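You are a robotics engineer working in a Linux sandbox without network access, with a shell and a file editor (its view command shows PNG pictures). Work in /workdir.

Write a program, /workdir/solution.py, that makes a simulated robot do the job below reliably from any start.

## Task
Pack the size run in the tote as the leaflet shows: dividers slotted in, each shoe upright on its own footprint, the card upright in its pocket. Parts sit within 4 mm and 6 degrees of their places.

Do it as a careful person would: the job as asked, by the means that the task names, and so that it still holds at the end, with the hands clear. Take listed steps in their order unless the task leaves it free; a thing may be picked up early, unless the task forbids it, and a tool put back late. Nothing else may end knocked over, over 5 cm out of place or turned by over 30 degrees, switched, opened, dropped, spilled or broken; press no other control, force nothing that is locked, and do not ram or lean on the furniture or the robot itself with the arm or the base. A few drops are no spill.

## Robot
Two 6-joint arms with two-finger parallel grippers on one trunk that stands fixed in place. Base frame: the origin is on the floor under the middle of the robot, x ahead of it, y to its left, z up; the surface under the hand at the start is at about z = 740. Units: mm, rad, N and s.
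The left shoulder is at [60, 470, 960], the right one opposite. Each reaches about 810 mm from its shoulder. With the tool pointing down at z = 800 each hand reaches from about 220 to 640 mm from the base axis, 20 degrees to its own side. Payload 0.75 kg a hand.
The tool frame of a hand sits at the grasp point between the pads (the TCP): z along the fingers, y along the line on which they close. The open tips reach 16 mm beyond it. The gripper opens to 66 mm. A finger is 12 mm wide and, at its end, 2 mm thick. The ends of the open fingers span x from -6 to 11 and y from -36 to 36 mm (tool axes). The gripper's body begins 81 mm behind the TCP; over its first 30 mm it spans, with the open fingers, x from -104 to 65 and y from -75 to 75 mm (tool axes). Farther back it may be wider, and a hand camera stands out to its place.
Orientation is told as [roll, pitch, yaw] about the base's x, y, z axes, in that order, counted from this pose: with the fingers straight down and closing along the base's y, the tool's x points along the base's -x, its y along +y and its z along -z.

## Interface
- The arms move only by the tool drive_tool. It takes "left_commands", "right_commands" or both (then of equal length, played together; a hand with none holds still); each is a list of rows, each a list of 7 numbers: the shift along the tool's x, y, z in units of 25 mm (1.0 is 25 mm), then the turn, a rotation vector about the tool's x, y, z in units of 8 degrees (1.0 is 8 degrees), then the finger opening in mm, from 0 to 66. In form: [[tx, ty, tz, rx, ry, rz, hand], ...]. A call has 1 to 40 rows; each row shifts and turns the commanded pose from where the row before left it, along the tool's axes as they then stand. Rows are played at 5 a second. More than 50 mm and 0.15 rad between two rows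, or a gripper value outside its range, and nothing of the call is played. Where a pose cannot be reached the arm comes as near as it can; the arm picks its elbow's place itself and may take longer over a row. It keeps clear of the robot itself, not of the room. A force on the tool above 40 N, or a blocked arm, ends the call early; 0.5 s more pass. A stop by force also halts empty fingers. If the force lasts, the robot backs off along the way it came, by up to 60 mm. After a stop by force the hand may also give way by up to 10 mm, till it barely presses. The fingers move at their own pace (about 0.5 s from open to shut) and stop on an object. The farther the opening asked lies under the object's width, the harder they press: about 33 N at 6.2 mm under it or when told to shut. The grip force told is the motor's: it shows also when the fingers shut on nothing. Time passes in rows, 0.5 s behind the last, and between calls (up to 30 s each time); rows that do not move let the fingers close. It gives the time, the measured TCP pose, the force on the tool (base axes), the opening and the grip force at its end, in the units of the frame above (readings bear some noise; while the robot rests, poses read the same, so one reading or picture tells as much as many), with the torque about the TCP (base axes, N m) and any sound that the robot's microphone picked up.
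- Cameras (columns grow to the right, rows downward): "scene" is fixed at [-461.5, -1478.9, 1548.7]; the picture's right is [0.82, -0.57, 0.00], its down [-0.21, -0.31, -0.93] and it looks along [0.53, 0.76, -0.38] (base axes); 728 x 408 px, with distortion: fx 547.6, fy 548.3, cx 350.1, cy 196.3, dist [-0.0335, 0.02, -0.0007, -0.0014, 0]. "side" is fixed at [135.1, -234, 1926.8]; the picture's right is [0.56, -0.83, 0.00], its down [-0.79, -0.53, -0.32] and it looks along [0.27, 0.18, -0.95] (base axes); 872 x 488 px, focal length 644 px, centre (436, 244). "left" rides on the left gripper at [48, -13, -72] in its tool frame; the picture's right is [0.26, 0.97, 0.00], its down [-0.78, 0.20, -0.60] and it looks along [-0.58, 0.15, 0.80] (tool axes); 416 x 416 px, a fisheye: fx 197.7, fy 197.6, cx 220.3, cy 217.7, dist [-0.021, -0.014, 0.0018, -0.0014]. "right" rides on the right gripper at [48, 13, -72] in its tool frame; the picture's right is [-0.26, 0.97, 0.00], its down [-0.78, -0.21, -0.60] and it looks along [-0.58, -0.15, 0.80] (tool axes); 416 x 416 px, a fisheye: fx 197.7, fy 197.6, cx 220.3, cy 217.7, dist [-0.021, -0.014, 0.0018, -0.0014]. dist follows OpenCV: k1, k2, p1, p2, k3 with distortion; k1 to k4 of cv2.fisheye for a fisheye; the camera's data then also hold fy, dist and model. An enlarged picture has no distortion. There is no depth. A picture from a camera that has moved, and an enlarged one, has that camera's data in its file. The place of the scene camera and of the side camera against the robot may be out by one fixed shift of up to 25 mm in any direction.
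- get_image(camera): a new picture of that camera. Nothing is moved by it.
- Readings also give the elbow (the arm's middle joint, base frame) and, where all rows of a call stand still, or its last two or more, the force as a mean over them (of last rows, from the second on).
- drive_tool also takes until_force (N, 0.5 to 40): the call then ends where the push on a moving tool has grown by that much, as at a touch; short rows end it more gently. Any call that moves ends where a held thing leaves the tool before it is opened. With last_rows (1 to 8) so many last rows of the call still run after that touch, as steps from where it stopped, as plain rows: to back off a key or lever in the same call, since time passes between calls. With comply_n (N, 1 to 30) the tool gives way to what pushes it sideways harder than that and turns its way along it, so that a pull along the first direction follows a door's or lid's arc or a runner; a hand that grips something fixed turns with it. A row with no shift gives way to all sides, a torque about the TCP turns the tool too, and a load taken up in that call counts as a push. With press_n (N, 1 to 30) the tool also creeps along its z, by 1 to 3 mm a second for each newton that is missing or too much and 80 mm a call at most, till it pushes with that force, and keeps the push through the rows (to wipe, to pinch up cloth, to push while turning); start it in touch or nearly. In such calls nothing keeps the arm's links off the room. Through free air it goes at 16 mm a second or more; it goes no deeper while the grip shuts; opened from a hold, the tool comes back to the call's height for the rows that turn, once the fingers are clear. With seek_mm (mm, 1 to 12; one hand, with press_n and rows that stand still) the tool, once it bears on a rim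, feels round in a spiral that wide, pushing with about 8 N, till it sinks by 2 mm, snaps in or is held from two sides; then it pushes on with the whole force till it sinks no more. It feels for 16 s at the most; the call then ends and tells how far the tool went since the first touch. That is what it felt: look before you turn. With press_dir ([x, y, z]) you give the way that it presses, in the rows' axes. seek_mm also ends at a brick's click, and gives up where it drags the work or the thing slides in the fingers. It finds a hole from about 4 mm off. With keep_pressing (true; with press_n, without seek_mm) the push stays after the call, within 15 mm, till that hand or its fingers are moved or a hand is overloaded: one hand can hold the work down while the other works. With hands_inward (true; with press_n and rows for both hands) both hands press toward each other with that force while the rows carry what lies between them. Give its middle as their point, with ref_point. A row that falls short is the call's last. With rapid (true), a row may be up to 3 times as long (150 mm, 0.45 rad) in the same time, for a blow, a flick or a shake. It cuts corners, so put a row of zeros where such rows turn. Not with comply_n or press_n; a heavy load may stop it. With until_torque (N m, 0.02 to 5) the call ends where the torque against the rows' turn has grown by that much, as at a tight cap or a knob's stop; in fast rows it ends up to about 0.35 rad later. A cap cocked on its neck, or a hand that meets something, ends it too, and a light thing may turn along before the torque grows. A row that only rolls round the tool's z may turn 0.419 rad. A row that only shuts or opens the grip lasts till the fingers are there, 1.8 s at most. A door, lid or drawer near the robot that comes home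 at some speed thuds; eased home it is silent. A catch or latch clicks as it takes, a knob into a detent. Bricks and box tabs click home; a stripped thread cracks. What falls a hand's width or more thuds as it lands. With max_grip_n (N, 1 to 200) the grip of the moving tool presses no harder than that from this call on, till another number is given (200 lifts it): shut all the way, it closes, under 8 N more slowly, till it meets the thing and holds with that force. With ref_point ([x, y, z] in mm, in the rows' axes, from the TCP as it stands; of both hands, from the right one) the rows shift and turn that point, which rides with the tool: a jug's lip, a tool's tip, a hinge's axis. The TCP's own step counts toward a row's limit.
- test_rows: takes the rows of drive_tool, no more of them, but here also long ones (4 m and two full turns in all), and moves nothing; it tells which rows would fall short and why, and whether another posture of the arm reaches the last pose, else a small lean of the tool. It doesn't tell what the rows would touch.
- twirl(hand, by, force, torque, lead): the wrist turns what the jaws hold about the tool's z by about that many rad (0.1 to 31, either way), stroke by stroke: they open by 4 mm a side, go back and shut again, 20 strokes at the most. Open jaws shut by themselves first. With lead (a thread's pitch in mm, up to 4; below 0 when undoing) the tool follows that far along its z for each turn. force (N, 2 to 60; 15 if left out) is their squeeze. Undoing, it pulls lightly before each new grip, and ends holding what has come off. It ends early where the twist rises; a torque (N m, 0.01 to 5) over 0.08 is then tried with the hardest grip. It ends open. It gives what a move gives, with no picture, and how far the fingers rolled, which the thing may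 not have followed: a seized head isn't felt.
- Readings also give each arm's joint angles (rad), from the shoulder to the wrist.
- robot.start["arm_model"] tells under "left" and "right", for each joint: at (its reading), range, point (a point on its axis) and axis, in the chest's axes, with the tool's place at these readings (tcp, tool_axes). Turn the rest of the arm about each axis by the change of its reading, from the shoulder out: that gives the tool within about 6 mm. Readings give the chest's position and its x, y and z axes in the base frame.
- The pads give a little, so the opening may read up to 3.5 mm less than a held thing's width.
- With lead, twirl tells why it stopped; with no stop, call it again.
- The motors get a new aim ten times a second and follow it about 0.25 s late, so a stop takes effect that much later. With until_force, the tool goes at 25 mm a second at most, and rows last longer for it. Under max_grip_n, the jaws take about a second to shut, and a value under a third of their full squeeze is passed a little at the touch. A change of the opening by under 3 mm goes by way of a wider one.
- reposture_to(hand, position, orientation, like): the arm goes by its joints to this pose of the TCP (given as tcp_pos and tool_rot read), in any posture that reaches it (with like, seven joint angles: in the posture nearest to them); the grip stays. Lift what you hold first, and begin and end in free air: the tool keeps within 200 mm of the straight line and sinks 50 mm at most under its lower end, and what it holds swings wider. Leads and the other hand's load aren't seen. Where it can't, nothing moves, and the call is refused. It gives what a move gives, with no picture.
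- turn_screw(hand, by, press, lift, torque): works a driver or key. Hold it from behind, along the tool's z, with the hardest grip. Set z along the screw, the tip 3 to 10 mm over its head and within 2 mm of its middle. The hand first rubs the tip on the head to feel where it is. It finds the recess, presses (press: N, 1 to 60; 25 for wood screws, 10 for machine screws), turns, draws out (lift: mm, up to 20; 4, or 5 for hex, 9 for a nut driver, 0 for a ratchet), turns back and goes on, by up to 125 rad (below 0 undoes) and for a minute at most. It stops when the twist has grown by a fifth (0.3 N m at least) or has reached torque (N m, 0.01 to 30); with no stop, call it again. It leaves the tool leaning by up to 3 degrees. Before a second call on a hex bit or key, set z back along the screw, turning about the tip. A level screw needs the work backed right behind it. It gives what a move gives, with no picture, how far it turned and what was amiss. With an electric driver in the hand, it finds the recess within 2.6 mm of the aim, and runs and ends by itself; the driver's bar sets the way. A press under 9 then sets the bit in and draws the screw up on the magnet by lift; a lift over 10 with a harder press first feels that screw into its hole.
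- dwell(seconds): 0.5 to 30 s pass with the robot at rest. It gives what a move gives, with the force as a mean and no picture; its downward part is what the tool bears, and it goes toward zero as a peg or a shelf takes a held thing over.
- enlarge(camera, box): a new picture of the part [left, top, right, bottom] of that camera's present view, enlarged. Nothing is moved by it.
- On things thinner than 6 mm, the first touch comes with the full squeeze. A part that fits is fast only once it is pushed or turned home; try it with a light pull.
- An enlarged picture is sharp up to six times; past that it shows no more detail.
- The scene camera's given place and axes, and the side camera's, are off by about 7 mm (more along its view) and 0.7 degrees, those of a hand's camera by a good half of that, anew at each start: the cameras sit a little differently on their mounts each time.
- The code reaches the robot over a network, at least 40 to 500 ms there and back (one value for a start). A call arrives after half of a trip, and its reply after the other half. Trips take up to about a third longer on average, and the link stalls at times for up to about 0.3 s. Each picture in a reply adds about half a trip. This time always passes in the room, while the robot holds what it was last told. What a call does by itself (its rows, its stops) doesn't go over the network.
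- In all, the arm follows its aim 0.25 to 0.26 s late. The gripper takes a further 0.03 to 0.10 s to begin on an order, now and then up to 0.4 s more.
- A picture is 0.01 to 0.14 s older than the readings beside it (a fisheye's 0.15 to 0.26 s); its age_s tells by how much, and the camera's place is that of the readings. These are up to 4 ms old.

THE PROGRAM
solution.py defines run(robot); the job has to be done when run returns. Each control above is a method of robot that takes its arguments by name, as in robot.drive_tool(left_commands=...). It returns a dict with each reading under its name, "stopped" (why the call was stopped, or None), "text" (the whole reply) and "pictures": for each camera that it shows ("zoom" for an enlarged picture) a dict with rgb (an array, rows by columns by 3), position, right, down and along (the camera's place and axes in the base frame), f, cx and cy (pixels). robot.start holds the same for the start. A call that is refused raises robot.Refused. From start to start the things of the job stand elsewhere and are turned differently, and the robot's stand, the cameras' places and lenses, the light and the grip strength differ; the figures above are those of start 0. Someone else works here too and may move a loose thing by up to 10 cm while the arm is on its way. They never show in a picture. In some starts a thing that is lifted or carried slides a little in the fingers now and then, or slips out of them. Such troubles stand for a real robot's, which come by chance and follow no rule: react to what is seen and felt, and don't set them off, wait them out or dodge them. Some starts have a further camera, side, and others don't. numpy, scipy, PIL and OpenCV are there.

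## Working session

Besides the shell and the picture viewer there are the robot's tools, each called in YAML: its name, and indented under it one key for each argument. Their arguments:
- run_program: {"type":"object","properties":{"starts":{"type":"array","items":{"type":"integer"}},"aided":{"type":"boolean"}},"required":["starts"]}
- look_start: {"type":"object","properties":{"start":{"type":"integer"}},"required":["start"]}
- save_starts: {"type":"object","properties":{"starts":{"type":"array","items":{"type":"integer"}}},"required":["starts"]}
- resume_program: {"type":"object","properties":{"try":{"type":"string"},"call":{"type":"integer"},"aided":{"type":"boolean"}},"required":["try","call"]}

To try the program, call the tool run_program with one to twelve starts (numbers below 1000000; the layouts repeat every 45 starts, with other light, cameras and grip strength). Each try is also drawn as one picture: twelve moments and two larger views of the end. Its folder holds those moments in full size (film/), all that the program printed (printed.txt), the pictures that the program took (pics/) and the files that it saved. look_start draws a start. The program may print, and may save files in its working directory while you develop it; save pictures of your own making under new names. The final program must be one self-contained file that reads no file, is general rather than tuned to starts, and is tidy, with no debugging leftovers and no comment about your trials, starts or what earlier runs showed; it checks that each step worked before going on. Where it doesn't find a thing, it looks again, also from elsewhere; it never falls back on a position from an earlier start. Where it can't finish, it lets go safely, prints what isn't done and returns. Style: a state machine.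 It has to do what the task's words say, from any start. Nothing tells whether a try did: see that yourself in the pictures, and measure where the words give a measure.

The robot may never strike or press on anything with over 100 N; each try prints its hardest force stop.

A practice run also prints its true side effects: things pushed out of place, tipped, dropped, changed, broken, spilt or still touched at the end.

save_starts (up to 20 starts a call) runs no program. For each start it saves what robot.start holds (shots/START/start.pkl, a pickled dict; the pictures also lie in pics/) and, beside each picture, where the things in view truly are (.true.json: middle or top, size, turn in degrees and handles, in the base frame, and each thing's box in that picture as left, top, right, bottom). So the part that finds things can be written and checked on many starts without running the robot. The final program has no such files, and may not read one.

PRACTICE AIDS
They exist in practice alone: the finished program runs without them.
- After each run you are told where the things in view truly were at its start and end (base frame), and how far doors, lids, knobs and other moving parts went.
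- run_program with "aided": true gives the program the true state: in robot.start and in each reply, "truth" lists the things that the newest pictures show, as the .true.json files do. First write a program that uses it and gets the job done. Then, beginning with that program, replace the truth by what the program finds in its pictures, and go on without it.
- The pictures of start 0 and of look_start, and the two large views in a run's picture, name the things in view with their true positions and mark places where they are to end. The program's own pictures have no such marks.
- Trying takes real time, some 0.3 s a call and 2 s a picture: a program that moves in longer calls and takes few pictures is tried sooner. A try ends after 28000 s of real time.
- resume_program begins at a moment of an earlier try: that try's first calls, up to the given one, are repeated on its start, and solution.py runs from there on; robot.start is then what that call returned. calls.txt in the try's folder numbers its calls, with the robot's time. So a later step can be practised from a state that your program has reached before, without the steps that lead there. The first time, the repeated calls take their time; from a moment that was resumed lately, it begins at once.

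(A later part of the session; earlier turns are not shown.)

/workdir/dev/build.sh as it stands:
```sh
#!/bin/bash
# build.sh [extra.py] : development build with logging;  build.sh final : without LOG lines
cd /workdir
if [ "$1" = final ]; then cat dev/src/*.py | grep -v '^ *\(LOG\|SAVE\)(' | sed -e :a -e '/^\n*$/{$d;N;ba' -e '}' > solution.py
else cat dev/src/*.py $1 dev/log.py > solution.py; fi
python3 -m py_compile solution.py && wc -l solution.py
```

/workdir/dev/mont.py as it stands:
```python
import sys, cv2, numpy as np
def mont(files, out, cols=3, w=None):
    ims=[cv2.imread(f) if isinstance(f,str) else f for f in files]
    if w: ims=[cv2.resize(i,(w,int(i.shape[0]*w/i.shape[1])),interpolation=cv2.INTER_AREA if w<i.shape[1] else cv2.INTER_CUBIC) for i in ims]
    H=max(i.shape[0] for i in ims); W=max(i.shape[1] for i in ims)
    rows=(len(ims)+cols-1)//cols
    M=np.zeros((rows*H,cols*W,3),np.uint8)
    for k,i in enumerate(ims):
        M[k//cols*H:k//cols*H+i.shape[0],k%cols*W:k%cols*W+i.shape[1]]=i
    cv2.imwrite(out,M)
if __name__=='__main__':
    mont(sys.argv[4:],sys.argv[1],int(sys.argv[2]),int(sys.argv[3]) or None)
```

```bash
cd /workdir; cat dev/src/80_job.py
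```

```text
# ---------------------------------------------------------------- the job

PATIENCE = 24                               # plans and troubles in a row that bring no part to its place
WELL_PLACED, DOUBTFUL, JUST_PLACED = 0.5, 0.7, 0.88         # shares of the error that the task allows
# Rounds of views of the table, each view a target and a slant: beside the tote, then everywhere.
SWEEPS = [
    [((x, y * side, 0), (-0.15, 0)) for side in (-1, 1) for x, y in ((-70, 290), (70, 290), (70, 490), (-70, 490))],
    [((x, y * side, 0), (-0.3, -0.3 * side)) for side in (1, -1) for y in (90, 380, 600) for x in (-130, 130)]]


class Job:
    """The state machine. Each state is a method that returns the next one, or raises Trouble."""

    def __init__(self, robot):
        self.bench = Bench(robot)
        self.stands = rack, card_stand = [Body(RACK), Body(CARD_STAND)]
        across = turn_z(-90 * DEG)
        self.dividers = [
            Board(f"{name} divider", LONG_DIVIDER, BROWN, shift(0, side * CELL_WIDTH, FLOOR), 18, rack, side - 0.5)
            for name, side in (("right", -1), ("middle", 0), ("left", 1))
        ] + [Board("cross divider", CROSS_DIVIDER, WHITE, shift(z=FLOOR) @ across, 16, rack, 1.5)]
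        self.shoes = [Shoe(index) for index in range(8)]
        pocket = shift(-HALF_LENGTH - 1.8, 0, POCKET_FLOOR) @ across
        self.card = Board("card", SIZE_CARD, CARD, pocket, 10, card_stand, 0)
        self.parts = self.dividers + self.shoes + [self.card]
        self.bench.things += self.stands + self.parts
        self.leg = self.focus = None
        self.calibrated, self.surveyed, self.unsorted = False, False, []
        self.patience, self.progress = PATIENCE, 0

    def run(self):
        state = self.begin
        while state:
            LOG('==', state.__name__, self.leg and self.leg.part.name)
            try:
                state = state()
            except Exception as trouble:        # a refused call or a failed fit is a trouble like any other
                LOG('TROUBLE', trouble, '' if isinstance(trouble, Trouble) else traceback.format_exc())
                print(f"{state.__name__}: {trouble}")
                self.patience -= 1
                state = self.recover if self.patience > 0 else self.finish

    # helpers

    @property
    def waiting(self):
        return [part for part in self.parts if not part.packed]

    @property
    def goal(self):
        return self.bench.tote.pose @ self.leg.goal

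    def group(self, thing):
        """The thing, with the stand that it is in and all else that is in that stand."""
        stand = thing if thing in self.stands else thing.stand
        others = [stand] + [part for part in self.parts if part.stand is stand] if stand else []
        return [thing] + [other for other in others if other is not thing]

    def forget(self, thing):
        self.focus = thing.lost_at = thing.middle
        for body in self.group(thing):
            body.pose = None

    def fit_resting(self, thing, views):
        group = self.group(thing)
        fallen = thing in self.shoes and thing.fallen
        sigma, pivot = (spread(4, 3), thing.middle) if fallen else (ON_TABLE, thing.pose[:3, 3])
        return refine(views, group, self.bench.standing(*group), sigma, shift(*pivot))

    def refit(self, part, view):
        """Brings the pose of a waiting part up to date; returns by how much it changed."""
        fit = self.fit_resting(part, [view])
        LOG('  refit', part.name, round(fit.quality, 2), fit.matched, fit.vector / spread(1, 1), TRUE(self, part, fit.pose), view=view, bodies=moved(self.group(part), fit.pose), others=self.bench.standing(*self.group(part)))
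        if fit.quality < 0.33:
            self.forget(part)
            raise Trouble(f"the {part.name} is not where it was")
        change = apart(part.pose, fit.pose)
        move(self.group(part), fit.pose)
        return change

    def review(self, views, things):
        """Checks the poses of waiting things against the views; returns whether all of them are still there."""
        for thing in things:
            near = best_views(views, thing.middle, 1)
            fit = self.fit_resting(thing, near) if near else None
            if fit and fit.expected > 50:
                LOG('  review', getattr(thing, 'name', 'stand'), round(fit.quality, 2), fit.expected, fit.vector / spread(1, 1))
                if fit.quality < 0.28:
                    self.forget(thing)
                elif fit.quality > 0.55 and (apart(thing.pose, fit.pose) > (8, 6)).any():
                    move(self.group(thing), fit.pose)
        return all(thing.pose is not None for thing in things)

    def loose_things(self):
        return self.stands + [part for part in self.waiting if part.stand is None]

    def seek(self, thing, views):
        """Searches the views for a stand with its boards, or for a part on its own."""
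        group = self.group(thing)
        model = [Body(body.mesh, np.eye(4) if body is thing else body.slot) for body in group]
        fit = find(views, model, self.bench.standing(), BROWN if thing in self.stands else thing.material)
        for body, copy in zip(group, moved(model, fit.pose) if fit else []):
            body.pose = copy.pose
        if self.surveyed and thing in self.shoes and not (fit and fit.quality > 0.72 and fit.matched > 45):
            self.seek_fallen(thing, views)

    def seek_fallen(self, shoe, views):
        """Looks closely at the patches of a shoe's colour, and searches there for the shoe in any attitude."""
        known = self.bench.standing(shoe)
        spots = list(unexplained(views, shoe.material, known, 14, [30, 65, 100])[:4])
        if shoe.lost_at is not None:
            close = [np.linalg.norm((spot - shoe.lost_at)[:2]) < 200 for spot in spots]
            spots = [spots[index] for index in np.argsort(np.logical_not(close), kind="stable")]
            spots.insert(min(sum(close), 1), np.r_[shoe.lost_at[:2], 50])
        for spot in spots[:3]:
            near = self.bench.close_views(spot)
            if len(near) < 2:
                continue
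            self.bench.tie(near, known)
            fit = find_fallen(near, shoe.mesh, known, spot)
            if fit.quality > 0.55 and fit.matched > 100 and not taken(Body(shoe.mesh, fit.pose), known):
                upright = shift(z=FLOOR * self.bench.in_tote(fit.pose)) @ level(fit.pose)
                shoe.pose = fit.pose if tumbled(fit.pose) else upright
                LOG('  lies', shoe.name, round(fit.quality, 2), shoe.fallen, TRUE(self, shoe, shoe.pose))
                return

    def measure_load(self, arm, sigma):
        """Measures with both cameras how the hand holds its load; returns by how much that has changed."""
        held, others = arm.carried(), self.bench.standing()
        beneath = held[0].points[:, None] * (1, 1, 0) + lattice((-40, 40), [0])
        views = self.bench.look_with_both(arm, np.vstack([held[0].points, *beneath]))
        pivot = frame(held[0].pose[:3, :3], (arm.tool @ inverse(FINGERTIPS))[:3, 3])
        fit = refine(views, held, others, sigma, pivot)
        if fit.quality < 0.6:
            rough = refine(views[1:], held, others, spread(8, 10), pivot)
            afresh = refine(views, moved(held, rough.pose), others, spread(3, 3), pivot)
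            fit = afresh if afresh.closeness > fit.closeness else fit
        LOG('  load', arm.load.name, round(fit.quality, 2), fit.matched, fit.vector / spread(1, 1), TRUE(self, arm.load, fit.pose), views=views, bodies=[Body(arm.load.mesh, fit.pose), self.bench.tote], others=others)
        if fit.quality < 0.4 or fit.matched < 15:
            arm.slipped = arm.gap < 0.1
            raise Unseen(f"the {arm.load.name} is not to be seen in the hand")
        arm.hold = inverse(arm.tool) @ fit.pose
        return apart(held[0].pose, fit.pose)

    def measure_placed(self, part, views):
        """Measures a part that was put down; returns how far it is from its place."""
        fit = refine(views, [part], self.bench.standing(), part.play)
        LOG('  check', part.name, round(fit.quality, 2), fit.matched, fit.vector / spread(1, 1), TRUE(self, part, fit.pose), views=views, bodies=[Body(part.mesh, fit.pose)], others=self.bench.standing(part))
        if fit.quality < 0.4:
            part.packed = False
            self.forget(part)
            raise Trouble(f"the {part.name} is not where it was put")
        part.pose = fit.pose
        return part.error(self.bench.tote)

    def hover(self):
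        """Brings the load over its goal."""
        arm = self.leg.arm
        tool = self.goal @ inverse(arm.hold)
        tool = shift(z=CRUISE + 5 - min(apply(self.goal, arm.load.mesh.points)[:, 2].min(), self.lowest(tool))) @ tool
        self.bench.travel(arm, [arm.nearest(shift(z=more) @ tool) for more in (12, 30, 60)])
        arm.slide(tool)

    def watch(self):
        """Lets the other arm look on, from another side at each try, and measures the load."""
        arm, watcher = self.leg.arm, self.bench.other(self.leg.arm)
        directions = np.array([(-0.1, watcher.sign, 0.9), (-0.6, 0.6 * watcher.sign, 1), (-1, 0.4 * watcher.sign, 1)])
        index = -1 - self.leg.tries if arm.load.mesh in (CROSS_DIVIDER, SIZE_CARD) else self.leg.tries
        self.bench.face(watcher, arm.carried()[0].middle - 30 * UP, directions[index % 3], [280, 340, 420])
        self.measure_load(arm, spread((3, 2, 3), (3, 4, 2)))

    def lowest(self, tool):
        return apply(tool, hand_cloud(self.leg.opening))[:, 2].min()

    # states

    def begin(self):
        for arm in self.bench.arms:
            arm.take_command()
        return self.calibrate

    def calibrate(self):
        for arm in self.bench.arms[::-1]:
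            self.bench.calibrate(arm)
        self.bench.confirm(self.bench.arms[1])
        self.calibrated = True
        return self.survey

    def survey(self):
        """Finds the things whose place is not known: first near the last trouble, then all over the table."""
        near = [] if self.focus is None else [[(self.focus * (1, 1, 0), (slant, 0)) for slant in (-0.15, -0.7)]]
        self.focus, views = None, []
        for stations in near + SWEEPS:
            fresh = self.bench.views_of(stations, [252 + self.bench.headroom])
            views += fresh
            LOG('survey', views=fresh)
            self.review(fresh, [thing for thing in self.loose_things() if thing.pose is not None])
            self.unsorted += [pair for pair in zip(self.shoes[::2], self.shoes[1::2])
                              if pair not in self.unsorted and all(shoe.pose is None for shoe in pair)]
            for thing in self.loose_things():
                if thing.pose is None:
                    self.seek(thing, views)
            if all(part.pose is not None for part in self.waiting):
                break
        if self.waiting and self.waiting[0].pose is None:
            self.patience -= PATIENCE // 3
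            raise Trouble(f"the {self.waiting[0].name} is not to be found")
        return self.tell_feet

    def tell_feet(self):
        """Looks closely at each pair to tell its left shoe from its right."""
        for pair in [pair for pair in self.unsorted if all(shoe.pose is not None for shoe in pair)]:
            votes = []
            for shoe, twin in (pair, pair[::-1]):
                view = self.bench.view_of(shoe.middle, UP, [230, 280], shoe.points)
                self.refit(shoe, view)
                own, mirrored = (Fit([view], [Body(mesh, shoe.pose)], self.bench.standing(shoe), ON_TABLE, (1.5, 1))
                                 for mesh in (shoe.mesh, twin.mesh))
                votes.append(own.closeness - mirrored.closeness)
            LOG('feet', np.array(votes))
            if sum(votes) < 0:
                pair[0].pose, pair[1].pose = pair[1].pose, pair[0].pose
            self.unsorted.remove(pair)
        return self.plan

    def plan(self):
        SAVE(self)
        waiting, self.surveyed, self.bench.headroom = self.waiting, True, CRUISE
        if len(self.parts) - len(waiting) > self.progress:
            self.patience, self.progress = PATIENCE, len(self.parts) - len(waiting)
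        self.patience -= 1
        if self.patience < 0:
            return self.finish
        if not waiting:
            return self.inspect
        if waiting[0].pose is None:
            return self.survey
        self.leg = next_leg(self.bench, waiting)
        if self.leg is None:
            waiting[0].packed = waiting[0].error(self.bench.tote) < JUST_PLACED
            if not waiting[0].packed:
                self.forget(waiting[0])
            raise Trouble(f"there is no way to move the {waiting[0].name}")
        LOG('plan 0', self.leg.part.name, DESCRIBE(self.leg))
        return self.pick

    def pick(self):
        bench, part, arm, grasp = self.bench, self.leg.part, self.leg.arm, self.leg.grasp.pose
        self.focus = part.pose[:3, 3]
        lift = max(CRUISE + 4, part.points[:, 2].max() + 12) - self.lowest(part.pose @ grasp)
        bench.park(bench.other(arm))
        bench.travel(arm, [arm.nearest(shift(z=lift + more) @ part.pose @ grasp) for more in (45, 10, 70)], OPEN)
        view = bench.look(arm)
        if apart(part.pose, bench.tote.pose)[0] < 260:
            bench.follow_tote([view], bench.standing())
        change = self.refit(part, view)
        if not self.review([view], [thing for thing in self.loose_things() if thing.pose is not None
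                                    and thing not in self.group(part) and apart(thing.pose, part.pose)[0] < 160]):
            return self.survey
        if (change > (12, 8)).any():
            return self.plan
        arm.slide(shift(z=lift) @ part.pose @ grasp)
        if (self.refit(part, bench.look(arm)) > (5, 4)).any():
            return self.plan
        tool = part.pose @ grasp
        arm.slide(shift(z=lift - 5) @ aslant(tool, lift), opening=self.leg.opening)
        arm.lower(tool, 10, 2.5, slack=8 if part.fallen else 4.5)
        arm.settle(tool, 1.2)
        arm.seize(part, part.pose, self.leg.grasp)
        self.leg.source, part.stand = None if part.fallen else (part.pose, part.stand), None
        arm.rise(CRUISE)
        return self.hand_over if self.leg.taker else self.carry

    def hand_over(self):
        bench, part, giver, leg = self.bench, self.leg.part, self.leg.arm, self.leg.taker
        taker = leg.arm
        bench.park(taker)
        bench.travel(giver, [giver.nearest(self.goal @ inverse(giver.hold))])
        bench.face(taker, giver.carried()[0].middle, np.array([-1, 0.3 * taker.sign, 0.8]), [280, 340])
        self.measure_load(giver, spread((3, 2, 3), (2, 4, 1.5)))
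        tool = giver.tool @ giver.hold @ leg.grasp.pose
        bench.travel(taker, [taker.nearest(tool @ BACK_OFF)], leg.opening)
        try:
            taker.slide(tool @ shift(z=-25))
            taker.slide(tool)
            taker.settle(tool, 1.0)
            taker.seize(part, giver.tool @ giver.hold, leg.grasp)
            giver.load, self.leg = None, leg
        finally:
            empty = giver if taker.load else taker
            empty.grip(leg.opening)
            empty.slide(empty.tool @ BACK_OFF)
        return self.carry

    def carry(self):
        self.bench.park(self.bench.other(self.leg.arm))
        self.hover()
        if isinstance(self.leg.part, Board):
            return self.set_down if self.leg.stand else self.insert
        return self.set_down if self.bench.in_tote(self.goal) else self.lay_aside

    def insert(self):
        """Slots a board in corner first. The card also feels its way along the tote's wall."""
        arm, part = self.leg.arm, self.leg.part
        mouth, wall = (POCKET_TOP, self.bench.tote.pose[:3, 0]) if part is self.card else (RIM, np.zeros(3))
        end = (2.8 if part is self.card else 1.4) + 0.6 * min(self.leg.tries, 2)    # of the low corner's slot

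        def tool(along, height, tilt=12.0, press=0.0):
            """With the low corner at this height and the other one tilt higher."""
            tilted = shift(part.half + along) @ turn_y(tilt / 2 / part.half) @ shift(-part.half)
            return shift(*wall * press + UP * (height - self.goal[2, 3])) @ self.goal @ tilted @ inverse(arm.hold)

        self.watch()
        arm.slide(tool(-3, RIM + 12, press=-4))
        arm.lower(tool(-3, RIM + 5, press=-4), 10)
        self.measure_load(arm, spread(1.5, 1.0))
        arm.lower(tool(-3, mouth + 3, press=-4), 6, 2.0)
        arm.settle(tool(-3, mouth + 3, press=2), 1.2)
        arm.lower(tool(-3, mouth - 5, press=2), 6, 2.0)
        arm.ease_to(tool(end, mouth - 5, 9, press=2), 0)
        arm.settle(tool(end, mouth - 5, 9, press=2), 1.3, 2)
        LOG('  end', (apply(inverse(self.goal) @ arm.tool, arm.foot) - [(part.half, 0, 0), (-part.half, 0, 0)]).ravel(), arm.force)
        arm.ease_to(tool(end, mouth - 6, 0, press=2), 0)
        LOG('  flat', (apply(inverse(self.goal) @ arm.tool, arm.foot) - [(part.half, 0, 0), (-part.half, 0, 0)]).ravel(), arm.force)
        LOG('  level', arm.force, TRUE(self, part, arm.tool @ arm.hold))
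        for height in (mouth - 17, self.goal[2, 3] + 20, self.goal[2, 3] + 2):
            arm.lower(tool(0, height, 0, press=1), 7, 2.0, slack=np.inf)
            if self.measure_load(arm, spread((1.5, 1.5, 3), (1, 2, 1)))[1] * DEG * part.half > 4:
                break       # it rubs on a wall and turns in the fingers; let go, it slides home
        if apply(arm.tool, arm.foot)[:, 2].max() > mouth - 3:
            raise Trouble(f"the {part.name} has not gone into its slots")
        return self.release

    def set_down(self):
        arm = self.leg.arm
        self.watch()
        arm.lower(shift(z=22 if self.leg.stand else 14) @ self.goal @ inverse(arm.hold), 10, 4.0)
        self.measure_load(arm, spread(2, 1.5))
        tool = self.goal @ inverse(arm.hold)
        arm.lower(shift(z=5) @ tool, 10, 2.0, slack=5)
        arm.settle(tool, 0.9)
        arm.lower(tool, 6, slack=10)
        return self.release

    def lay_aside(self):
        """Puts a shoe on the table, from where it will be taken anew."""
        with contextlib.suppress(NoWay, Unseen):
            self.watch()
        tool = self.goal @ inverse(self.leg.arm.hold)
        self.leg.arm.lower(tool if self.lowest(tool) > 2 else self.goal @ self.leg.grasp.held, 9, slack=15)
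        return self.release

    def release(self):
        arm, part = self.leg.arm, self.leg.part
        if not arm.feels():
            raise Trouble(f"the {part.name} has slipped from the fingers")
        part.pose, part.stand, self.focus = self.goal, self.leg.stand, self.goal[:3, 3]
        part.stops.append(self.goal)
        if self.bench.in_tote(part.pose):
            part.pose[2, 3] = part.place[2, 3]
        arm.let_go()
        arm.rise(CRUISE + 30)
        arm.grip(OPEN)
        if part.fallen:
            self.forget(part)
            return self.survey
        return self.check

    def check(self):
        """Measures the part that was let go. Unless it is well within its place, it will be taken again."""
        arm, part = self.leg.arm, self.leg.part
        if not self.bench.in_tote(part.pose):
            self.refit(part, self.bench.look(arm))
            return self.plan
        views = self.bench.look_with_both(arm, np.vstack([part.points - 40, part.points + 40]))
        error = self.measure_placed(part, views)
        part.packed = error < min(WELL_PLACED + 0.1 * part.placings, JUST_PLACED)
        part.placings += 1
        if part.packed and isinstance(part, Board):
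            part.pose = self.goal
        LOG('  miss', round(error, 2), part.packed)
        return self.plan

    def inspect(self):
        """Looks over the packed tote once more, from both sides, and closely at what seems out of place."""
        bench, views = self.bench, []
        for arm in bench.arms:
            bench.park(bench.other(arm))
            for x, slant in ((-110, -0.6), (70, -0.1)):
                bench.face(arm, apply(bench.tote.pose, (x, 70 * arm.sign, 30)), np.array([slant, 0, 1]), [230, 280])
                views.append(bench.look(arm))
        bench.tie(views, bench.standing())
        for part in self.shoes + [self.card]:
            part.packed = self.measure_placed(part, best_views(views, part.middle, 3)) < DOUBTFUL
            LOG('  final', part.name, part.packed, round(part.error(bench.tote), 2))
        for part in self.waiting:
            near = bench.close_views(part.middle) or views
            bench.tie(near, bench.standing())
            part.packed = self.measure_placed(part, near) < JUST_PLACED
            LOG('  second look', part.name, part.packed, round(part.error(bench.tote), 2))
        if self.waiting:
            return self.plan
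        for part in self.dividers:
            part.packed = Fit(views, [part], bench.standing(), part.play, (3, 2)).quality > 0.3
            LOG('  final', part.name, part.packed, round(Fit(views, [part], bench.standing(), part.play, (3, 2)).quality, 2))
        return self.finish

    def recover(self):
        """Brings both hands into free air after a trouble, and finds the state to go on from."""
        bench = self.bench
        for arm in bench.arms:
            if arm.load and not arm.feels():
                arm.load.pose = arm.tool @ arm.hold
                self.forget(arm.load)
                arm.load, bench.headroom = None, 2 * CRUISE     # it may lie on top of anything
        for arm in bench.arms:
            if not arm.load and not arm.opening:
                arm.let_go()
            arm.rise(bench.headroom)
        if not self.calibrated:
            return self.calibrate
        if bench.tote_lost:
            bench.regain_tote(min(bench.arms, key=lambda arm: bool(arm.load)))
        leg = self.leg
        if not any(arm.load for arm in bench.arms):
            if leg and leg.part.pose is not None:
                leg.part.failures.append(leg)
            self.leg = None
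            return self.survey
        leg.tries += 1
        if leg.source and leg.tries > (1 if isinstance(leg.part, Shoe) else 5):
            return self.turn_back
        return self.hand_over if leg.taker else self.carry

    def turn_back(self):
        """Makes the place from which the part was taken its goal."""
        leg = self.leg
        leg.goal, leg.stand = inverse(self.bench.tote.pose) @ leg.source[0], leg.source[1]
        leg.taker = leg.source = None
        leg.part.failures.append(leg)
        return self.carry

    def finish(self):
        """Lays down what a hand may still hold, draws both arms back and reports."""
        for arm in self.bench.arms:
                if arm.load:
                    arm.lower(shift(z=-arm.carried()[0].points[:, 2].min()) @ arm.tool, 8)
                arm.let_go()
                arm.rise(CRUISE + 30)
                self.bench.park(arm)
        print("Not packed: " + ", ".join(part.name for part in self.waiting) if self.waiting else "The tote is packed.")


def run(robot):
    Job(robot).run()
```

```bash
cd /workdir; grep -v ^ahead /tmp/v42.txt | cut -c1-200 | head -70; cat dev/dry.py; cat dev/ed.py
```

```text
# dry run of the state machine without pictures: finds planning and routing dead ends.  dry.py MODE SEED0 N starts...
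from dbg import *
import dbg, io, contextlib as cl
OUT=[]
dbg.LOG=lambda *a,**k: OUT.append(' '.join(map(str,a)).strip()) if a[0].strip() in('plan 0','TROUBLE','ahead','righting','cost','clear') else None
dbg.SAVE=lambda j:None; dbg.TRUE=lambda *a:''
import traceback; dbg.traceback=traceback
TOTES={1:(441,0),6:(441,-50),10:(441,-150),12:(491,0),20:(441,-100),22:(541,-50),25:(491,-50),37:(541,50),38:(541,-50),40:(541,50),42:(491,0)}
ERRS=pickle.load(open('/workdir/dev/errs.pkl','rb')); ST=pickle.load(open('/workdir/shots/0/start.pkl','rb'))
def follow(s,path,opening=None,pace=40,rest=0):
    s.opening=s.opening if opening is None else opening
    s.gap=s.opening if s.opening else getattr(s,'_w',0)
    for j in path:
        over=np.abs(j-np.clip(j,*s.limits)).max()
        if over>0.08: OUT.append(f'WARN joint limit {s.side} {j}'); break
    if len(path): s.readings=path[-1]-s.errors[6:12]
Arm.follow=follow
_slide=Arm.slide
def slide(s,*tools,**k):
    _slide(s,*tools,**k); d=apart(s.tool,tools[-1])[0]
    if d>2 and tools[-1][2,3]<100: OUT.append(f'WARN short {s.side} {d:.0f} at {tools[-1][:3,3]}')
Arm.slide=slide
_seize=Arm.seize
def seize(s,part,pose,grasp): s._w=grasp.width; _seize(s,part,pose,grasp)
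Arm.seize=seize
Arm.look=lambda s,p=None: types.SimpleNamespace(pose=s.tool@s.mount)
Arm.take_command=lambda s:None
Bench.tie=Bench.follow_tote=lambda *a:None
Job.refit=lambda *a:np.zeros(2); Job.review=lambda *a:True; Job.measure_load=lambda *a:np.zeros(2)
Job.measure_placed=lambda s,p,v:p.error(s.bench.tote)
Job.calibrate=lambda s:(setattr(s,'calibrated',True),s.plan)[1]
def forget(s,t):
    if t in s.shoes and t.fallen and lean(t.pose)<1: t.pose=level(t.pose)
Job.forget=forget; Job.survey=lambda s:s.plan; Job.inspect=lambda s:s.finish
_rec=Job.recover
def recover(s): return s.finish if 'no way to move' in OUT[-1] else _rec(s)
Job.recover=recover
def shove(job,thing,rng):
    g=job.group(thing); rel=Relief(job.bench.standing(*g)+job.bench.surroundings(),4)
    for _ in range(200):
        a=rng.uniform(0,7); p=shift(*rng.uniform(30,100)*np.array([np.cos(a),np.sin(a)]))@thing.pose@turn_z(rng.uniform(-.4,.4))
        P=cloud(moved(g,p),5)
        if not rel.under(P).any() and P[:,0].min()>-235 and P[:,0].max()<290 and np.abs(P[:,1]).max()<660: move(g,p); return
def make(s,seed,mode=''):
    rng=np.random.default_rng([s,seed]); job=Job(types.SimpleNamespace(start=ST,Refused=KeyError)); Y=layout(s)
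    o=np.r_[TOTES.get(s) or Y['grooved tote'][0]['centre'][:2],740]+(3.5,0,0)
    for a,(sh,e) in zip(job.bench.arms,ERRS[rng.integers(len(ERRS))]): a.errors=np.r_[np.zeros(6),e[6:]]; a.rough_shoulder=shift(*-o)@sh; a.force=np.zeros(3)
    T=sum([Y[n][::rng.choice([1,-1])] for n in ('pink shoe','yellow shoe','green shoe','red shoe')],[])
    for sh,t in zip(job.shoes,T): sh.pose=shift(*(t['centre']-o)[:2])@turn_z((t['yaw']+90)*DEG)
    for b,k in zip(job.stands,('white divider','size run card')):
        t=Y[k][0]; b.pose=shift(*(t['centre']-o)[:2])@turn_z(t['yaw']*DEG)@shift(0,-54*('white' in k))
    for p in job.parts:
        if p.stand: p.pose=p.stand.pose@p.slot
    if 's' in mode:
        for i in rng.choice(8,3,replace=False): shove(job,job.shoes[i],rng)
    if 'c' in mode: shove(job,job.stands[1],rng)
    if 'r' in mode: shove(job,job.stands[0],rng)
    if 'b' in mode:
        job.parts=job.dividers+[job.card]
    if 'd' in mode:
        for p in job.dividers: p.pose,p.packed,p.stand=p.place,True,None
    return job
def dry(s,seed,mode,verbose=False):
    job=make(s,seed,mode); OUT.clear(); t=time.time(); f=io.StringIO()
    with cl.redirect_stdout(f): job.run()
    bad=[o for o in OUT if o.startswith(('TROUBLE','WARN'))]
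    if verbose: print('\n'.join(OUT))
    print(s,seed,'legs',sum(o.startswith('plan 0') for o in OUT),f'{time.time()-t:.0f}s','' if not job.waiting else 'FAIL',{b[:90]:bad.count(b) for b in bad[:30]} or '',flush=True)
    return job
if __name__=='__main__':
    mode,s0,n=sys.argv[1],int(sys.argv[2]),int(sys.argv[3])
    for s in map(int,sys.argv[4:]):
        for seed in range(s0,s0+n): dry(s,seed,mode,'v' in mode)
def edit(p,*pairs):
    p='/workdir/dev/src/'+p; s=open(p).read()
    for pr in pairs:
        if len(pr)==3:
            assert s.count(pr[0])==1,(p,pr[0],s.count(pr[0]))
            i=s.index(pr[0]); j=s.index(pr[1],i+1) if pr[1] else len(s); s=s[:i]+pr[2]+s[j:]
        else:
            assert s.count(pr[0])==1,(p,pr[0],s.count(pr[0])); s=s.replace(*pr)
    open(p,'w').write(s)
```

```bash
cd /workdir; cat dev/dbg.py | head -40; cat dev/log.py; dev/build.sh; cd dev; export OMP_NUM_THREADS=1; (python3 dry.py dsv 0 1 42 > /tmp/v42.txt 2>&1 &) ; cat t41.py; grep -h "out of reach" ../runs/037_start41/log.txt | head -5 | cut -c1-900
```

```text
import sys,glob,pickle,time,os
sys.path.insert(0,'/workdir/dev')
for _f in sorted(glob.glob('/workdir/dev/src/*.py')): exec(compile(open(_f).read(),_f,'exec'))
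from mont import mont
np.set_printoptions(precision=2,suppress=True,linewidth=200)
PAL=np.array([[255,120,190],[255,220,0],[0,200,90],[255,0,0],[140,80,20],[70,90,200],[255,200,255],[0,0,0],[255,255,255],[230,230,180],[170,160,130],[90,90,90]],np.uint8)
def picpose(p): return frame(Rotation.from_matrix(np.array([p['right'],p['down'],p['along']]).T).as_matrix(),p['position'])
def overlay(view,bodies,others=(),k=2,reach=2,gamma=.8):
    im=cv2.resize((255*np.clip(view.rgb[...,::-1]/255,0,1)**gamma).astype(np.uint8),None,fx=k,fy=k,interpolation=cv2.INTER_CUBIC)
    for b in bodies:
        P,A,M,M2=view.outline(b,list(bodies)+[o for o in others if not any(o is x for x in bodies)])
        if not len(P): continue
        off,found=view.find_borders(P,A,M,M2,reach*max(1,round(view.f/200)))
        for uv,o,f in zip(view.pixels(P),off,found):
            cv2.circle(im,tuple(np.rint(((uv+.5)*k-.5)*16).astype(int)),18,(0,0,255) if not f else (0,255,0) if abs(o)<.8*max(1,view.f/200)**.5 else (255,255,0),-1,cv2.LINE_AA,4)
    return im
def labels(view,k=2): return cv2.resize(PAL[view.shares.argmax(2)][...,::-1],None,fx=k,fy=k,interpolation=cv2.INTER_NEAREST)
def floor_gains(pic,pose,tote):
    v=View(pic,pose,[1,1,1]); P,A,M,M2=v.outline(tote,[]); off,found=v.find_borders(P,A,M,M2,3); k=found&(M<4)
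    t=np.median(tint(v.colours((unit(P)+A*4/v.f)[None])[0])[k],0); d=np.exp((TINTS[BLUE]-t)*1.06); return np.array([d[0],1,d[1]])
def LOG(*a,**k):
    if a[0]=="find": print("   ",a[1],[f[0] for f in a[3]],*a[4:])
    else: print(*a)
def rundir(r): return sorted(glob.glob(f'/workdir/runs/*{r}'))[-1] if isinstance(r,str) else sorted(glob.glob(f'/workdir/runs/*_start{r}'))[-1]
def unpk(l): return [Body(eval(n),p) for n,p in l if n]
def load(r,n):
    d=pickle.load(open(f'{rundir(r)}/v/{n}.pkl','rb')); V=[]
    for x in d['views']:
        v=View(x['picture'],x['pose'],x['gains']); v.covers=unpk(x['covers']); v.truth=x['truth']; v.picture=x['picture']; V.append(v)
    return V,unpk(d['bodies']),unpk(d['others']),d['text']
def grid(ims,cols,w=None,out='/workdir/tmp/a.png'):
    w=w or ims[0].shape[1]; ims=[cv2.resize(i,(w,w),interpolation=cv2.INTER_AREA) for i in ims]; ims+=[ims[0]*0]*(-len(ims)%cols)
    cv2.imwrite(out,np.vstack([np.hstack(ims[i:i+cols]) for i in range(0,len(ims),cols)]))
import json
def layout(s):
    A=[json.load(open(f))['things'] for f in glob.glob(f'/workdir/shots/{s%45}/pics/*.true.json')]; out={}
    for n in {t['name'] for T in A for t in T}: out[n]=max([[t for t in T if t['name']==n] for T in A],key=len)
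    return out
import types
def snap(r,call):


# ---- development logging (not part of the final program)
import pickle, time, os, sys, traceback
np.set_printoptions(precision=2, suppress=True, linewidth=220)
_print=print
def print(*a,**k):
    if 'file' in k or a[0].startswith(('Not packed','The tote')) or 'Error' in a[0]: _print(*a,**k)
_T0=time.time(); _N=[0]; _ST={'t':0,'calls':0,'truth':None}
_VI=View.__init__
def _vi(self,picture,pose,gains):
    _VI(self,picture,pose,gains); self.picture=picture; self.truth=_ST['truth']
View.__init__=_vi
def _meshname(m):
    for k,v in globals().items():
        if v is m: return k
    for i,v in enumerate(globals().get('SHOES',[])):
        if v is m: return f'SHOES[{i}]'
def _pk(bs): return [(_meshname(b.mesh),np.array(b.pose)) for b in bs]
def LOG(*a,view=None,views=(),bodies=(),others=()):
    tag=''
    views=[view] if view is not None else list(views)
    if views:
        os.makedirs('v',exist_ok=True); tag=f'[v{_N[0]}]'
        pickle.dump(dict(text=' '.join(map(str,a)),views=[dict(picture=v.picture,pose=v.pose,gains=v.gains,covers=_pk(v.covers),truth=v.truth) for v in views],bodies=_pk(bodies),others=_pk(others)),open(f'v/{_N[0]}.pkl','wb')); _N[0]+=1
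    with open('log.txt','a') as f: print(f"{_ST['calls']} {_ST['t']:.0f}s",*a,tag,file=f)
class KeyboardError(BaseException): pass
class _Spy:
    def __init__(s,r): s.r=r; s.start=r.start; s.Refused=r.Refused; _ST['truth']=r.start.get('truth')
    def __getattr__(s,n):
        def f(**k):
            if os.path.exists('/workdir/dev/STOP') or os.path.exists('STOP'): raise KeyboardError('stop')
            t=time.time(); r=getattr(s.r,n)(**k); _ST['calls']+=1; _ST['t']=r.get('t',_ST['t']); _ST['truth']=r.get('truth'); _ST['sim']=_ST.get('sim',0)+time.time()-t
            if r.get('truth'):
                with open('truth.pkl','ab') as g: pickle.dump((_ST['calls'],_ST['t'],n,r['truth']),g)
            extra=[l for l in r['text'].split('\n') if l and not l.startswith(('t:','left_','right_','chest','left joints','right joints','stops so far'))]
            if n not in('get_image','enlarge') and extra: LOG('   !',' | '.join(extra)[:260])
            return r
        return f
_run=run
def run(robot):
    try: _run(_Spy(robot))
    finally: LOG('END real',round(time.time()-_T0),'sim',round(_ST.get('sim',0)),'cpu',round(time.process_time()))
def DESCRIBE(leg):
    g=leg.grasp.pose@inverse(FINGERTIPS); z=g[:3,2]
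    return f"[{leg.arm.side} at {g[:3,3].round()} pitch {np.arctan2(z[0],-z[2])/DEG:.0f} roll {np.arcsin(z[1])/DEG:.0f} flip {int(g[1,1]<0)} w {leg.grasp.width:.0f}/{leg.grasp.span:.0f}/{leg.opening:.0f} -> {leg.goal[:3,3].round()} {Rotation.from_matrix(leg.goal[:3,:3]).as_euler('ZYX',True).round()} {DESCRIBE(leg.taker) if leg.taker else ''}]"
def TRUE(job,part,pose):
    T=_ST['truth']
    if not T: return ''
    for t in T:
        if 'tote' in t['name']: _ST['o']=np.array([t['centre'][0]+3.5,t['centre'][1],740])
    if 'o' not in _ST: return ''
    P=part.mesh.points; c=apply(pose,[0,0,P[:,2].max()/2 if isinstance(part,Board) else 37.5*P[:,2].max()/76.3])
    C=[t for t in T if t['name'].endswith(part.name.split()[-1])]
    if not C: return 'true?'
    t=min(C,key=lambda t:np.linalg.norm(t['centre']-_ST['o']-c))
    return f"est {c.round(1)} {heading(pose)/DEG:.1f} {lean(pose)/DEG:.1f} true {t['centre']-_ST['o']} {t['yaw']+90*('shoe' in t['name'])} {t['tilt']}"
class _P(pickle.Pickler):
    def persistent_id(s,o):
        if isinstance(o,_Spy): return 'robot'
        if isinstance(o,Mesh): return _meshname(o)
        if isinstance(o,type) and o.__name__ in globals() and globals()[o.__name__] is o and o.__module__==Job.__module__: return o.__name__
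def SAVE(job):
    os.makedirs('s',exist_ok=True)
    with open(f"s/{_ST['calls']}.pkl",'wb') as f: _P(f).dump((job,_ST.get('o')))
def run(robot):
    spy=_Spy(robot)
    try:
        if robot.start.get('t',1)>0:
            name,call=[l.split() for l in open('/workdir/dev/resume.txt') if l.split()[0].split('_')[1]==os.getcwd().split('_')[-1]][0]
            class U(pickle.Unpickler):
                def persistent_load(s,i): return spy if i=='robot' else eval(i)
            job,o=U(open(f'/workdir/runs/{name}/s/{call}.pkl','rb')).load(); _ST['calls']=int(call)
            if o is not None: _ST['o']=o
            Job.begin=lambda s:s.plan
            import types
            new=Job(types.SimpleNamespace(start=pickle.load(open('/workdir/shots/0/start.pkl','rb')),Refused=KeyError))
            for a,b in zip(job.parts+job.bench.arms+[job,job.bench],new.parts+new.bench.arms+[new,new.bench]):
                for k,v in vars(b).items():
                    if 'grasps' in k or k=='failures' or not hasattr(a,k): setattr(a,k,v)
            job.run()
        else: _run(spy)
    except (Exception,KeyboardError): LOG(traceback.format_exc()); print(traceback.format_exc()[-500:])
    finally: LOG('END real',round(time.time()-_T0),'sim',round(_ST.get('sim',0)),'cpu',round(time.process_time()))
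2185 solution.py
from dbg import *
import re,collections
D=pickle.load(open('/workdir/runs/038_start0/probe.pkl','rb'))
print(collections.Counter(re.sub(r'[\d.]+','N',t)[:70] for _,_,t in D))
bad=np.array(['meet' in t for _,_,t in D]); P=np.array([apply(t,hand_cloud(66)) for t,_,_ in D]); J=np.array([j for _,j,_ in D])
R=np.hypot(P[...,0],P[...,1])
res=[]
for rad in range(90,171,10):
  for top in (-60,-30,0,30,60,100):
    for mx,mz in ((119,-132),(119,-122),(125,-122),(129,-117),(135,-110)):
        hit=((R<rad)&(P[...,2]<top)|(P[...,0]<mx)&(P[...,2]<mz)&(P[...,1]<165)).any(1)
        res.append(((bad&~hit).sum(),(hit&~bad).sum(),rad,top,mx,mz))
print(bad.sum()); print(*sorted(res,key=lambda r:3*r[0]+r[1])[:8],sep='\n')
hit=((R<130)&(P[...,2]<60)|(P[...,0]<119)&(P[...,2]<-132)&(P[...,1]<165)).any(1)
for i in np.flatnonzero(bad&~hit)[:25]:
    d=np.hypot(np.maximum(P[i,:,0]-119,0),np.maximum(P[i,:,2]+132,0)); print(D[i][0][:3,3].round(),J[i,[2,4]],R[i].min().round(),P[i,R[i].argmin(),2].round(),'trunk',d.min().round(),hand_cloud(66)[d.argmin()].round(),re.findall('short by (.*?) mm',D[i][2]))
814 1488s    ! right hand out of reach, approached as far as the arm can: row 1 (row 1: the arm would meet the robot's body; short by 8.0 mm and 0.0 rad) 
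815 1490s    ! right hand out of reach, approached as far as the arm can: row 1 (row 1: the arm would meet the robot's body; short by 5.0 mm and 0.0 rad) 
816 1491s    ! right hand out of reach, approached as far as the arm can: row 1 (row 1: the arm would meet the robot's body; short by 5.0 mm and 0.017 rad) 
817 1492s    ! right hand out of reach, approached as far as the arm can: row 1 (row 1: the arm would meet the robot's body; short by 6.0 mm and 0.017 rad) 
818 1493s    ! right hand out of reach, approached as far as the arm can: row 1 (row 1: the arm would meet the robot's body; short by 6.0 mm and 0.017 rad) 
```

```bash
cd /workdir; cat dev/src/10_geom.py dev/src/20_mesh.py dev/src/30_parts.py
```

```text
"""Packs the size run as the leaflet shows: three long dividers, the cross divider, eight shoes, the card.

Everything is measured with the two hand cameras, by fitting models of the parts to the pictures. The tote
serves as the calibration target for both arms. Lengths are in mm and angles in rad; poses are 4 x 4 matrices
in the frame of the tote as it was first seen, with the table at z = 0.

The state machine is the class Job, at the end:

    begin > calibrate > survey > tell_feet > plan
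    plan > pick > (hand_over) > carry > insert | set_down | lay_aside > release > check > plan
    plan > inspect > finish
    any trouble > recover > survey | carry | turn_back, or finish when nothing helps
"""
import contextlib
import functools
import itertools

import cv2
import numpy as np
from numpy.linalg import inv as inverse
from scipy.interpolate import CubicSpline
from scipy.optimize import least_squares
from scipy.spatial import cKDTree
from scipy.spatial.transform import Rotation

DEG = np.pi / 180


class Trouble(Exception):
    """A step did not work."""


class NoWay(Trouble):
    """An arm finds no free way; nothing has moved."""


class Unseen(Trouble):
    """The cameras do not find a load in its hand."""


# ---------------------------------------------------------------- poses

def frame(rotation=np.eye(3), position=(0, 0, 0)):
    pose = np.eye(4)
    pose[:3, :3], pose[:3, 3] = rotation, position
    return pose


def shift(x=0.0, y=0.0, z=0.0):
    return frame(position=(x, y, z))


def turn_x(angle):
    c, s = np.cos(angle), np.sin(angle)
    return np.array([[1, 0, 0, 0], [0, c, -s, 0], [0, s, c, 0], [0, 0, 0, 1]])


def turn_y(angle):
    c, s = np.cos(angle), np.sin(angle)
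    return np.array([[c, 0, s, 0], [0, 1, 0, 0], [-s, 0, c, 0], [0, 0, 0, 1]])


def turn_z(angle):
    c, s = np.cos(angle), np.sin(angle)
    return np.array([[c, -s, 0, 0], [s, c, 0, 0], [0, 0, 1, 0], [0, 0, 0, 1]])


def from_vector(vector):
    """The pose given by a shift and a rotation vector."""
    return frame(cv2.Rodrigues(np.array(vector[3:6], float))[0], vector[:3])


def to_vector(pose):
    return np.r_[pose[:3, 3], Rotation.from_matrix(pose[:3, :3]).as_rotvec()]


def apply(pose, points):
    return np.asarray(points, float) @ pose[:3, :3].T + pose[:3, 3]


def unit(vectors):
    return vectors / (np.linalg.norm(vectors, axis=-1, keepdims=True) + 1e-12)


def heading(pose):
    return np.arctan2(pose[1, 0], pose[0, 0])


def lean(pose):
    return np.arccos(np.clip(pose[2, 2], -1, 1))


def level(pose):
    """The pose set flat on the table."""
    return shift(*pose[:2, 3]) @ turn_z(heading(pose))


def apart(one, two):
    """The distance and the angle, in degrees, between two poses."""
    return np.linalg.norm(to_vector(inverse(one) @ two).reshape(2, 3), axis=1) / (1, DEG)


def lattice(line, heights=None):
    """All points with x and y from the line, and z from the heights or else from the line too."""
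    return np.array(list(itertools.product(line, line, line if heights is None else heights)), float)


def spread(mm, degrees):
    """Standard deviations of a pose; either argument is one number or three."""
    return np.r_[np.ones(3) * mm, np.ones(3) * degrees * DEG]


# ---------------------------------------------------------------- meshes

# Materials, the most distinctive first. ANY is the unknown background; VAGUE has no clear borders.
PINK, YELLOW, GREEN, RED, BROWN, BLUE, CARD, BLACK, WHITE, CREAM, BEIGE, ANY, VAGUE = range(13)


class Mesh:
    """Triangles, wound anticlockwise as seen from outside, with a material each."""

    def __init__(self, points, faces, materials):
        self.points, self.faces = np.array(points, float), np.array(faces)
        self.materials = np.broadcast_to(materials, len(self.faces))
        shared = {}
        for index, face in enumerate(self.faces.tolist()):
            for a, b in zip(face, face[1:] + face[:1]):
                shared.setdefault((min(a, b), max(a, b)), []).append(index)
        self.edges = np.array(list(shared))
        self.sides = np.array([(pair[0], pair[-1]) for pair in shared.values()])

    def __add__(self, other):
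        return Mesh(np.vstack([self.points, other.points]),
                    np.vstack([self.faces, other.faces + len(self.points)]),
                    np.r_[self.materials, other.materials])

    def moved(self, matrix):
        faces = self.faces if np.linalg.det(matrix) > 0 else self.faces[:, ::-1]
        return Mesh(apply(matrix, self.points), faces, self.materials)

    @functools.lru_cache(maxsize=None)
    def cloud(self, spacing):
        """Points along all edges, at most this far apart."""
        return np.vstack([self.points] + [np.linspace(a, b, int(np.linalg.norm(b - a) / spacing) + 2)[1:-1]
                                          for a, b in self.points[self.edges]])


def joined(meshes):
    return sum(meshes[1:], meshes[0])


def loft(rings, material):
    """A closed skin over rings that run anticlockwise as seen from beyond the last one.

    material is one for all, or a function of the ring and the place on it.
    """
    rings = np.array(rings, float)
    count, n = rings.shape[:2]
    paint = material if callable(material) else lambda ring, place: material
    faces, materials = [], []
    for i, j in itertools.product(range(count - 1), range(n)):
        a, b = i * n + j, i * n + (j + 1) % n
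        faces += [(a, b, b + n), (a, b + n, a + n)]
        materials += [paint(i, j)] * 2
    for j in range(n):
        k, top = (j + 1) % n, (count - 1) * n
        faces += [(count * n, k, j), (count * n + 1, top + j, top + k)]
        materials += [paint(0, j), paint(count - 1, j)]
    return Mesh(np.vstack([*rings, rings[0].mean(0), rings[-1].mean(0)]), faces, materials)


def stack(layers, material):
    """A solid through rectangles (x0, x1, y0, y1, z), lowest first."""
    return loft([[(x0, y0, z), (x1, y0, z), (x1, y1, z), (x0, y1, z)]
                 for x0, x1, y0, y1, z in layers], material)


def box(x0, x1, y0, y1, z0, z1, material):
    return stack([(x0, x1, y0, y1, z0), (x0, x1, y0, y1, z1)], material)


MIRROR = np.diag([1.0, -1.0, 1.0, 1.0])


class Body:
    """A mesh at a pose."""

    def __init__(self, mesh, pose=None):
        self.mesh, self.pose = mesh, pose

    @property
    def points(self):
        return apply(self.pose, self.mesh.points)

    @property
    def middle(self):
        return self.points.mean(0)


def cloud(bodies, spacing):
    return np.vstack([apply(body.pose, body.mesh.cloud(spacing)) for body in bodies])


# ---------------------------------------------------------------- the parts

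TABLE = 740.0
FLOOR, RIM = 4.0, 72.0                      # heights in the tote
HALF_LENGTH, HALF_WIDTH, WALL = 175.5, 164.5, 4.0
CELL_LENGTH, CELL_WIDTH = 173.0, 81.0
PRINT_SCALE = 0.976                         # the footprints are printed a little closer than the cells
BOARD_HEIGHT, RACK_PITCH, STAND_FLOOR = 60.0, 36.0, 6.0
POCKET_FLOOR, POCKET_TOP = 30.0, 62.5
LEFT_FOOTPRINT = [
    (-65.2, 0.0), (-60.8, -15.9), (-46.0, -22.6), (-29.9, -22.4), (-14.0, -21.6), (1.9, -23.7),
    (17.5, -26.9), (33.6, -28.2), (49.5, -25.4), (61.9, -16.0), (66.1, -0.8), (61.4, 14.3),
    (49.1, 24.5), (33.3, 28.6), (17.1, 28.3), (1.3, 25.9), (-14.6, 23.8), (-30.5, 23.5),
    (-46.5, 22.9), (-60.9, 15.8)]


def cell(index, scale=1.0):
    """The middle of a cell's floor in the tote; 0 to 3 is the near row from the left."""
    return shift(scale * CELL_LENGTH * (index // 4 - 0.5), scale * CELL_WIDTH * (1.5 - index % 4), FLOOR)


def tote_mesh():
    def ring(inset, z):
        radius = max(5 - inset, 1)
        return [(np.sign(np.cos(middle)) * (HALF_LENGTH - inset - radius) + radius * np.cos(middle + turn),
                 np.sign(np.sin(middle)) * (HALF_WIDTH - inset - radius) + radius * np.sin(middle + turn), z)
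                for middle in np.array([45, 135, 225, 315]) * DEG for turn in np.array([-45, 0, 45]) * DEG]

    profile = [(1.5, 0), (0, 2), (0, RIM - 1.4), (1.4, RIM), (WALL - 1.4, RIM), (WALL, RIM - 1.4), (WALL, FLOOR)]
    parts = [loft([ring(*level) for level in profile], BLUE)]
    x, y = HALF_LENGTH - WALL, HALF_WIDTH - WALL
    for about, side in itertools.product((np.eye(4), turn_z(np.pi)), (-5.1, 2.1)):
        parts.append(box(side, side + 3, y - 5, y, FLOOR, 64, BLUE).moved(about))
        parts += [box(x - 5, x, place + side, place + side + 3, FLOOR, 64, BLUE).moved(about)
                  for place in (-CELL_WIDTH, 0, CELL_WIDTH)]
    wall = -HALF_LENGTH
    parts.append(box(wall - 7, wall, -42.5, 42.5, POCKET_FLOOR - 4, POCKET_FLOOR, WHITE))
    parts.append(box(wall - 7, wall - 4, -42.5, 42.5, POCKET_FLOOR, POCKET_FLOOR + 8, WHITE))
    rail = (box(wall - 4, wall, 39, 42.5, POCKET_FLOOR, POCKET_TOP, WHITE)
            + box(wall - 7, wall - 4, 30.5, 42.5, POCKET_FLOOR, POCKET_TOP, WHITE))
    parts += [rail, rail.moved(MIRROR)]
    edge = CubicSpline(np.arange(21), LEFT_FOOTPRINT + LEFT_FOOTPRINT[:1], bc_type="periodic")(np.arange(60) / 3)
    for index in range(8):
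        mark = loft([np.c_[edge, np.full(len(edge), z)] for z in (-0.1, 0.02)], index // 2)
        parts.append(mark.moved(shift(y=-0.4) @ cell(index, PRINT_SCALE) @ (MIRROR if index % 2 else np.eye(4))))
    return joined(parts)


def long_divider_mesh():
    half = stack([(2, 170.5, -1.5, 1.5, 29), (2, 170.5, -1.5, 1.5, 53), (6, 170.5, -1.5, 1.5, 60)], BROWN)
    return joined([box(-170.5, 170.5, -1.5, 1.5, 0, 29.01, BROWN), half, half.moved(turn_z(np.pi))])


def cross_divider_mesh():
    parts = [box(-159.5, 159.5, -1.5, 1.5, 30.99, 60, WHITE)]
    for x0, x1, funnel in ((2, CELL_WIDTH - 2, 4), (CELL_WIDTH + 2, 159.5, 1)):
        tooth = stack([(x0 + 4, x1 - funnel, -1.5, 1.5, 0), (x0, x1, -1.5, 1.5, 7), (x0, x1, -1.5, 1.5, 31)], WHITE)
        parts += [tooth, tooth.moved(turn_z(np.pi))]
    return joined(parts)


def rack_mesh():
    parts = [box(-100, 100, -76, 76, 0, STAND_FLOOR, BROWN)]
    for x, index in itertools.product((-60, 60), range(-2, 3)):
        y0, y1 = np.clip(index * RACK_PITCH + np.array([-15.5, 15.5]), -76, 76)
        parts.append(box(x - 10, x + 10, y0, y1, STAND_FLOOR, 24, BROWN))
    return joined(parts)


TOTE, LONG_DIVIDER, CROSS_DIVIDER, RACK = tote_mesh(), long_divider_mesh(), cross_divider_mesh(), rack_mesh()
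SIZE_CARD = box(-37.5, 37.5, -0.75, 0.75, 0, BOARD_HEIGHT, CARD)
CARD_STAND = joined([box(-30, 30, -20, 20, 0, STAND_FLOOR, BROWN), box(-30, 30, 2, 20, 0, 22, BROWN),
                     box(-30, 30, -20, -2, 0, 22, BROWN)])

# The hand in the tool's axes; a finger's y is counted from half the opening.
FINGER = stack([(-20, 20, 7.5, 28, -76), (-25, 27, 7.2, 28, -56), (-26, 28, 6.2, 27.5, -46),
                (-20.7, 18.5, 4.7, 23.5, -32), (-2, 8.5, 0, 1.5, 16)], BLACK)
OTHER_FINGER = FINGER.moved(MIRROR)
PALM = joined([box(-19, 20, -78, 78, -96, -72, BLACK), box(-40, 20, -30, 30, -225, -96, BLACK),
               box(20, 69, -28, 28, -125, -67, BLACK), box(-116, -36, -28, 28, -138, -93, BLACK)])
FOREARM_MESH = box(-28, 28, -32, 32, -25, 320, BLACK)
UPPER_ARM_MESH = box(-25, 70, -45, 45, 0, 325, BLACK)
```

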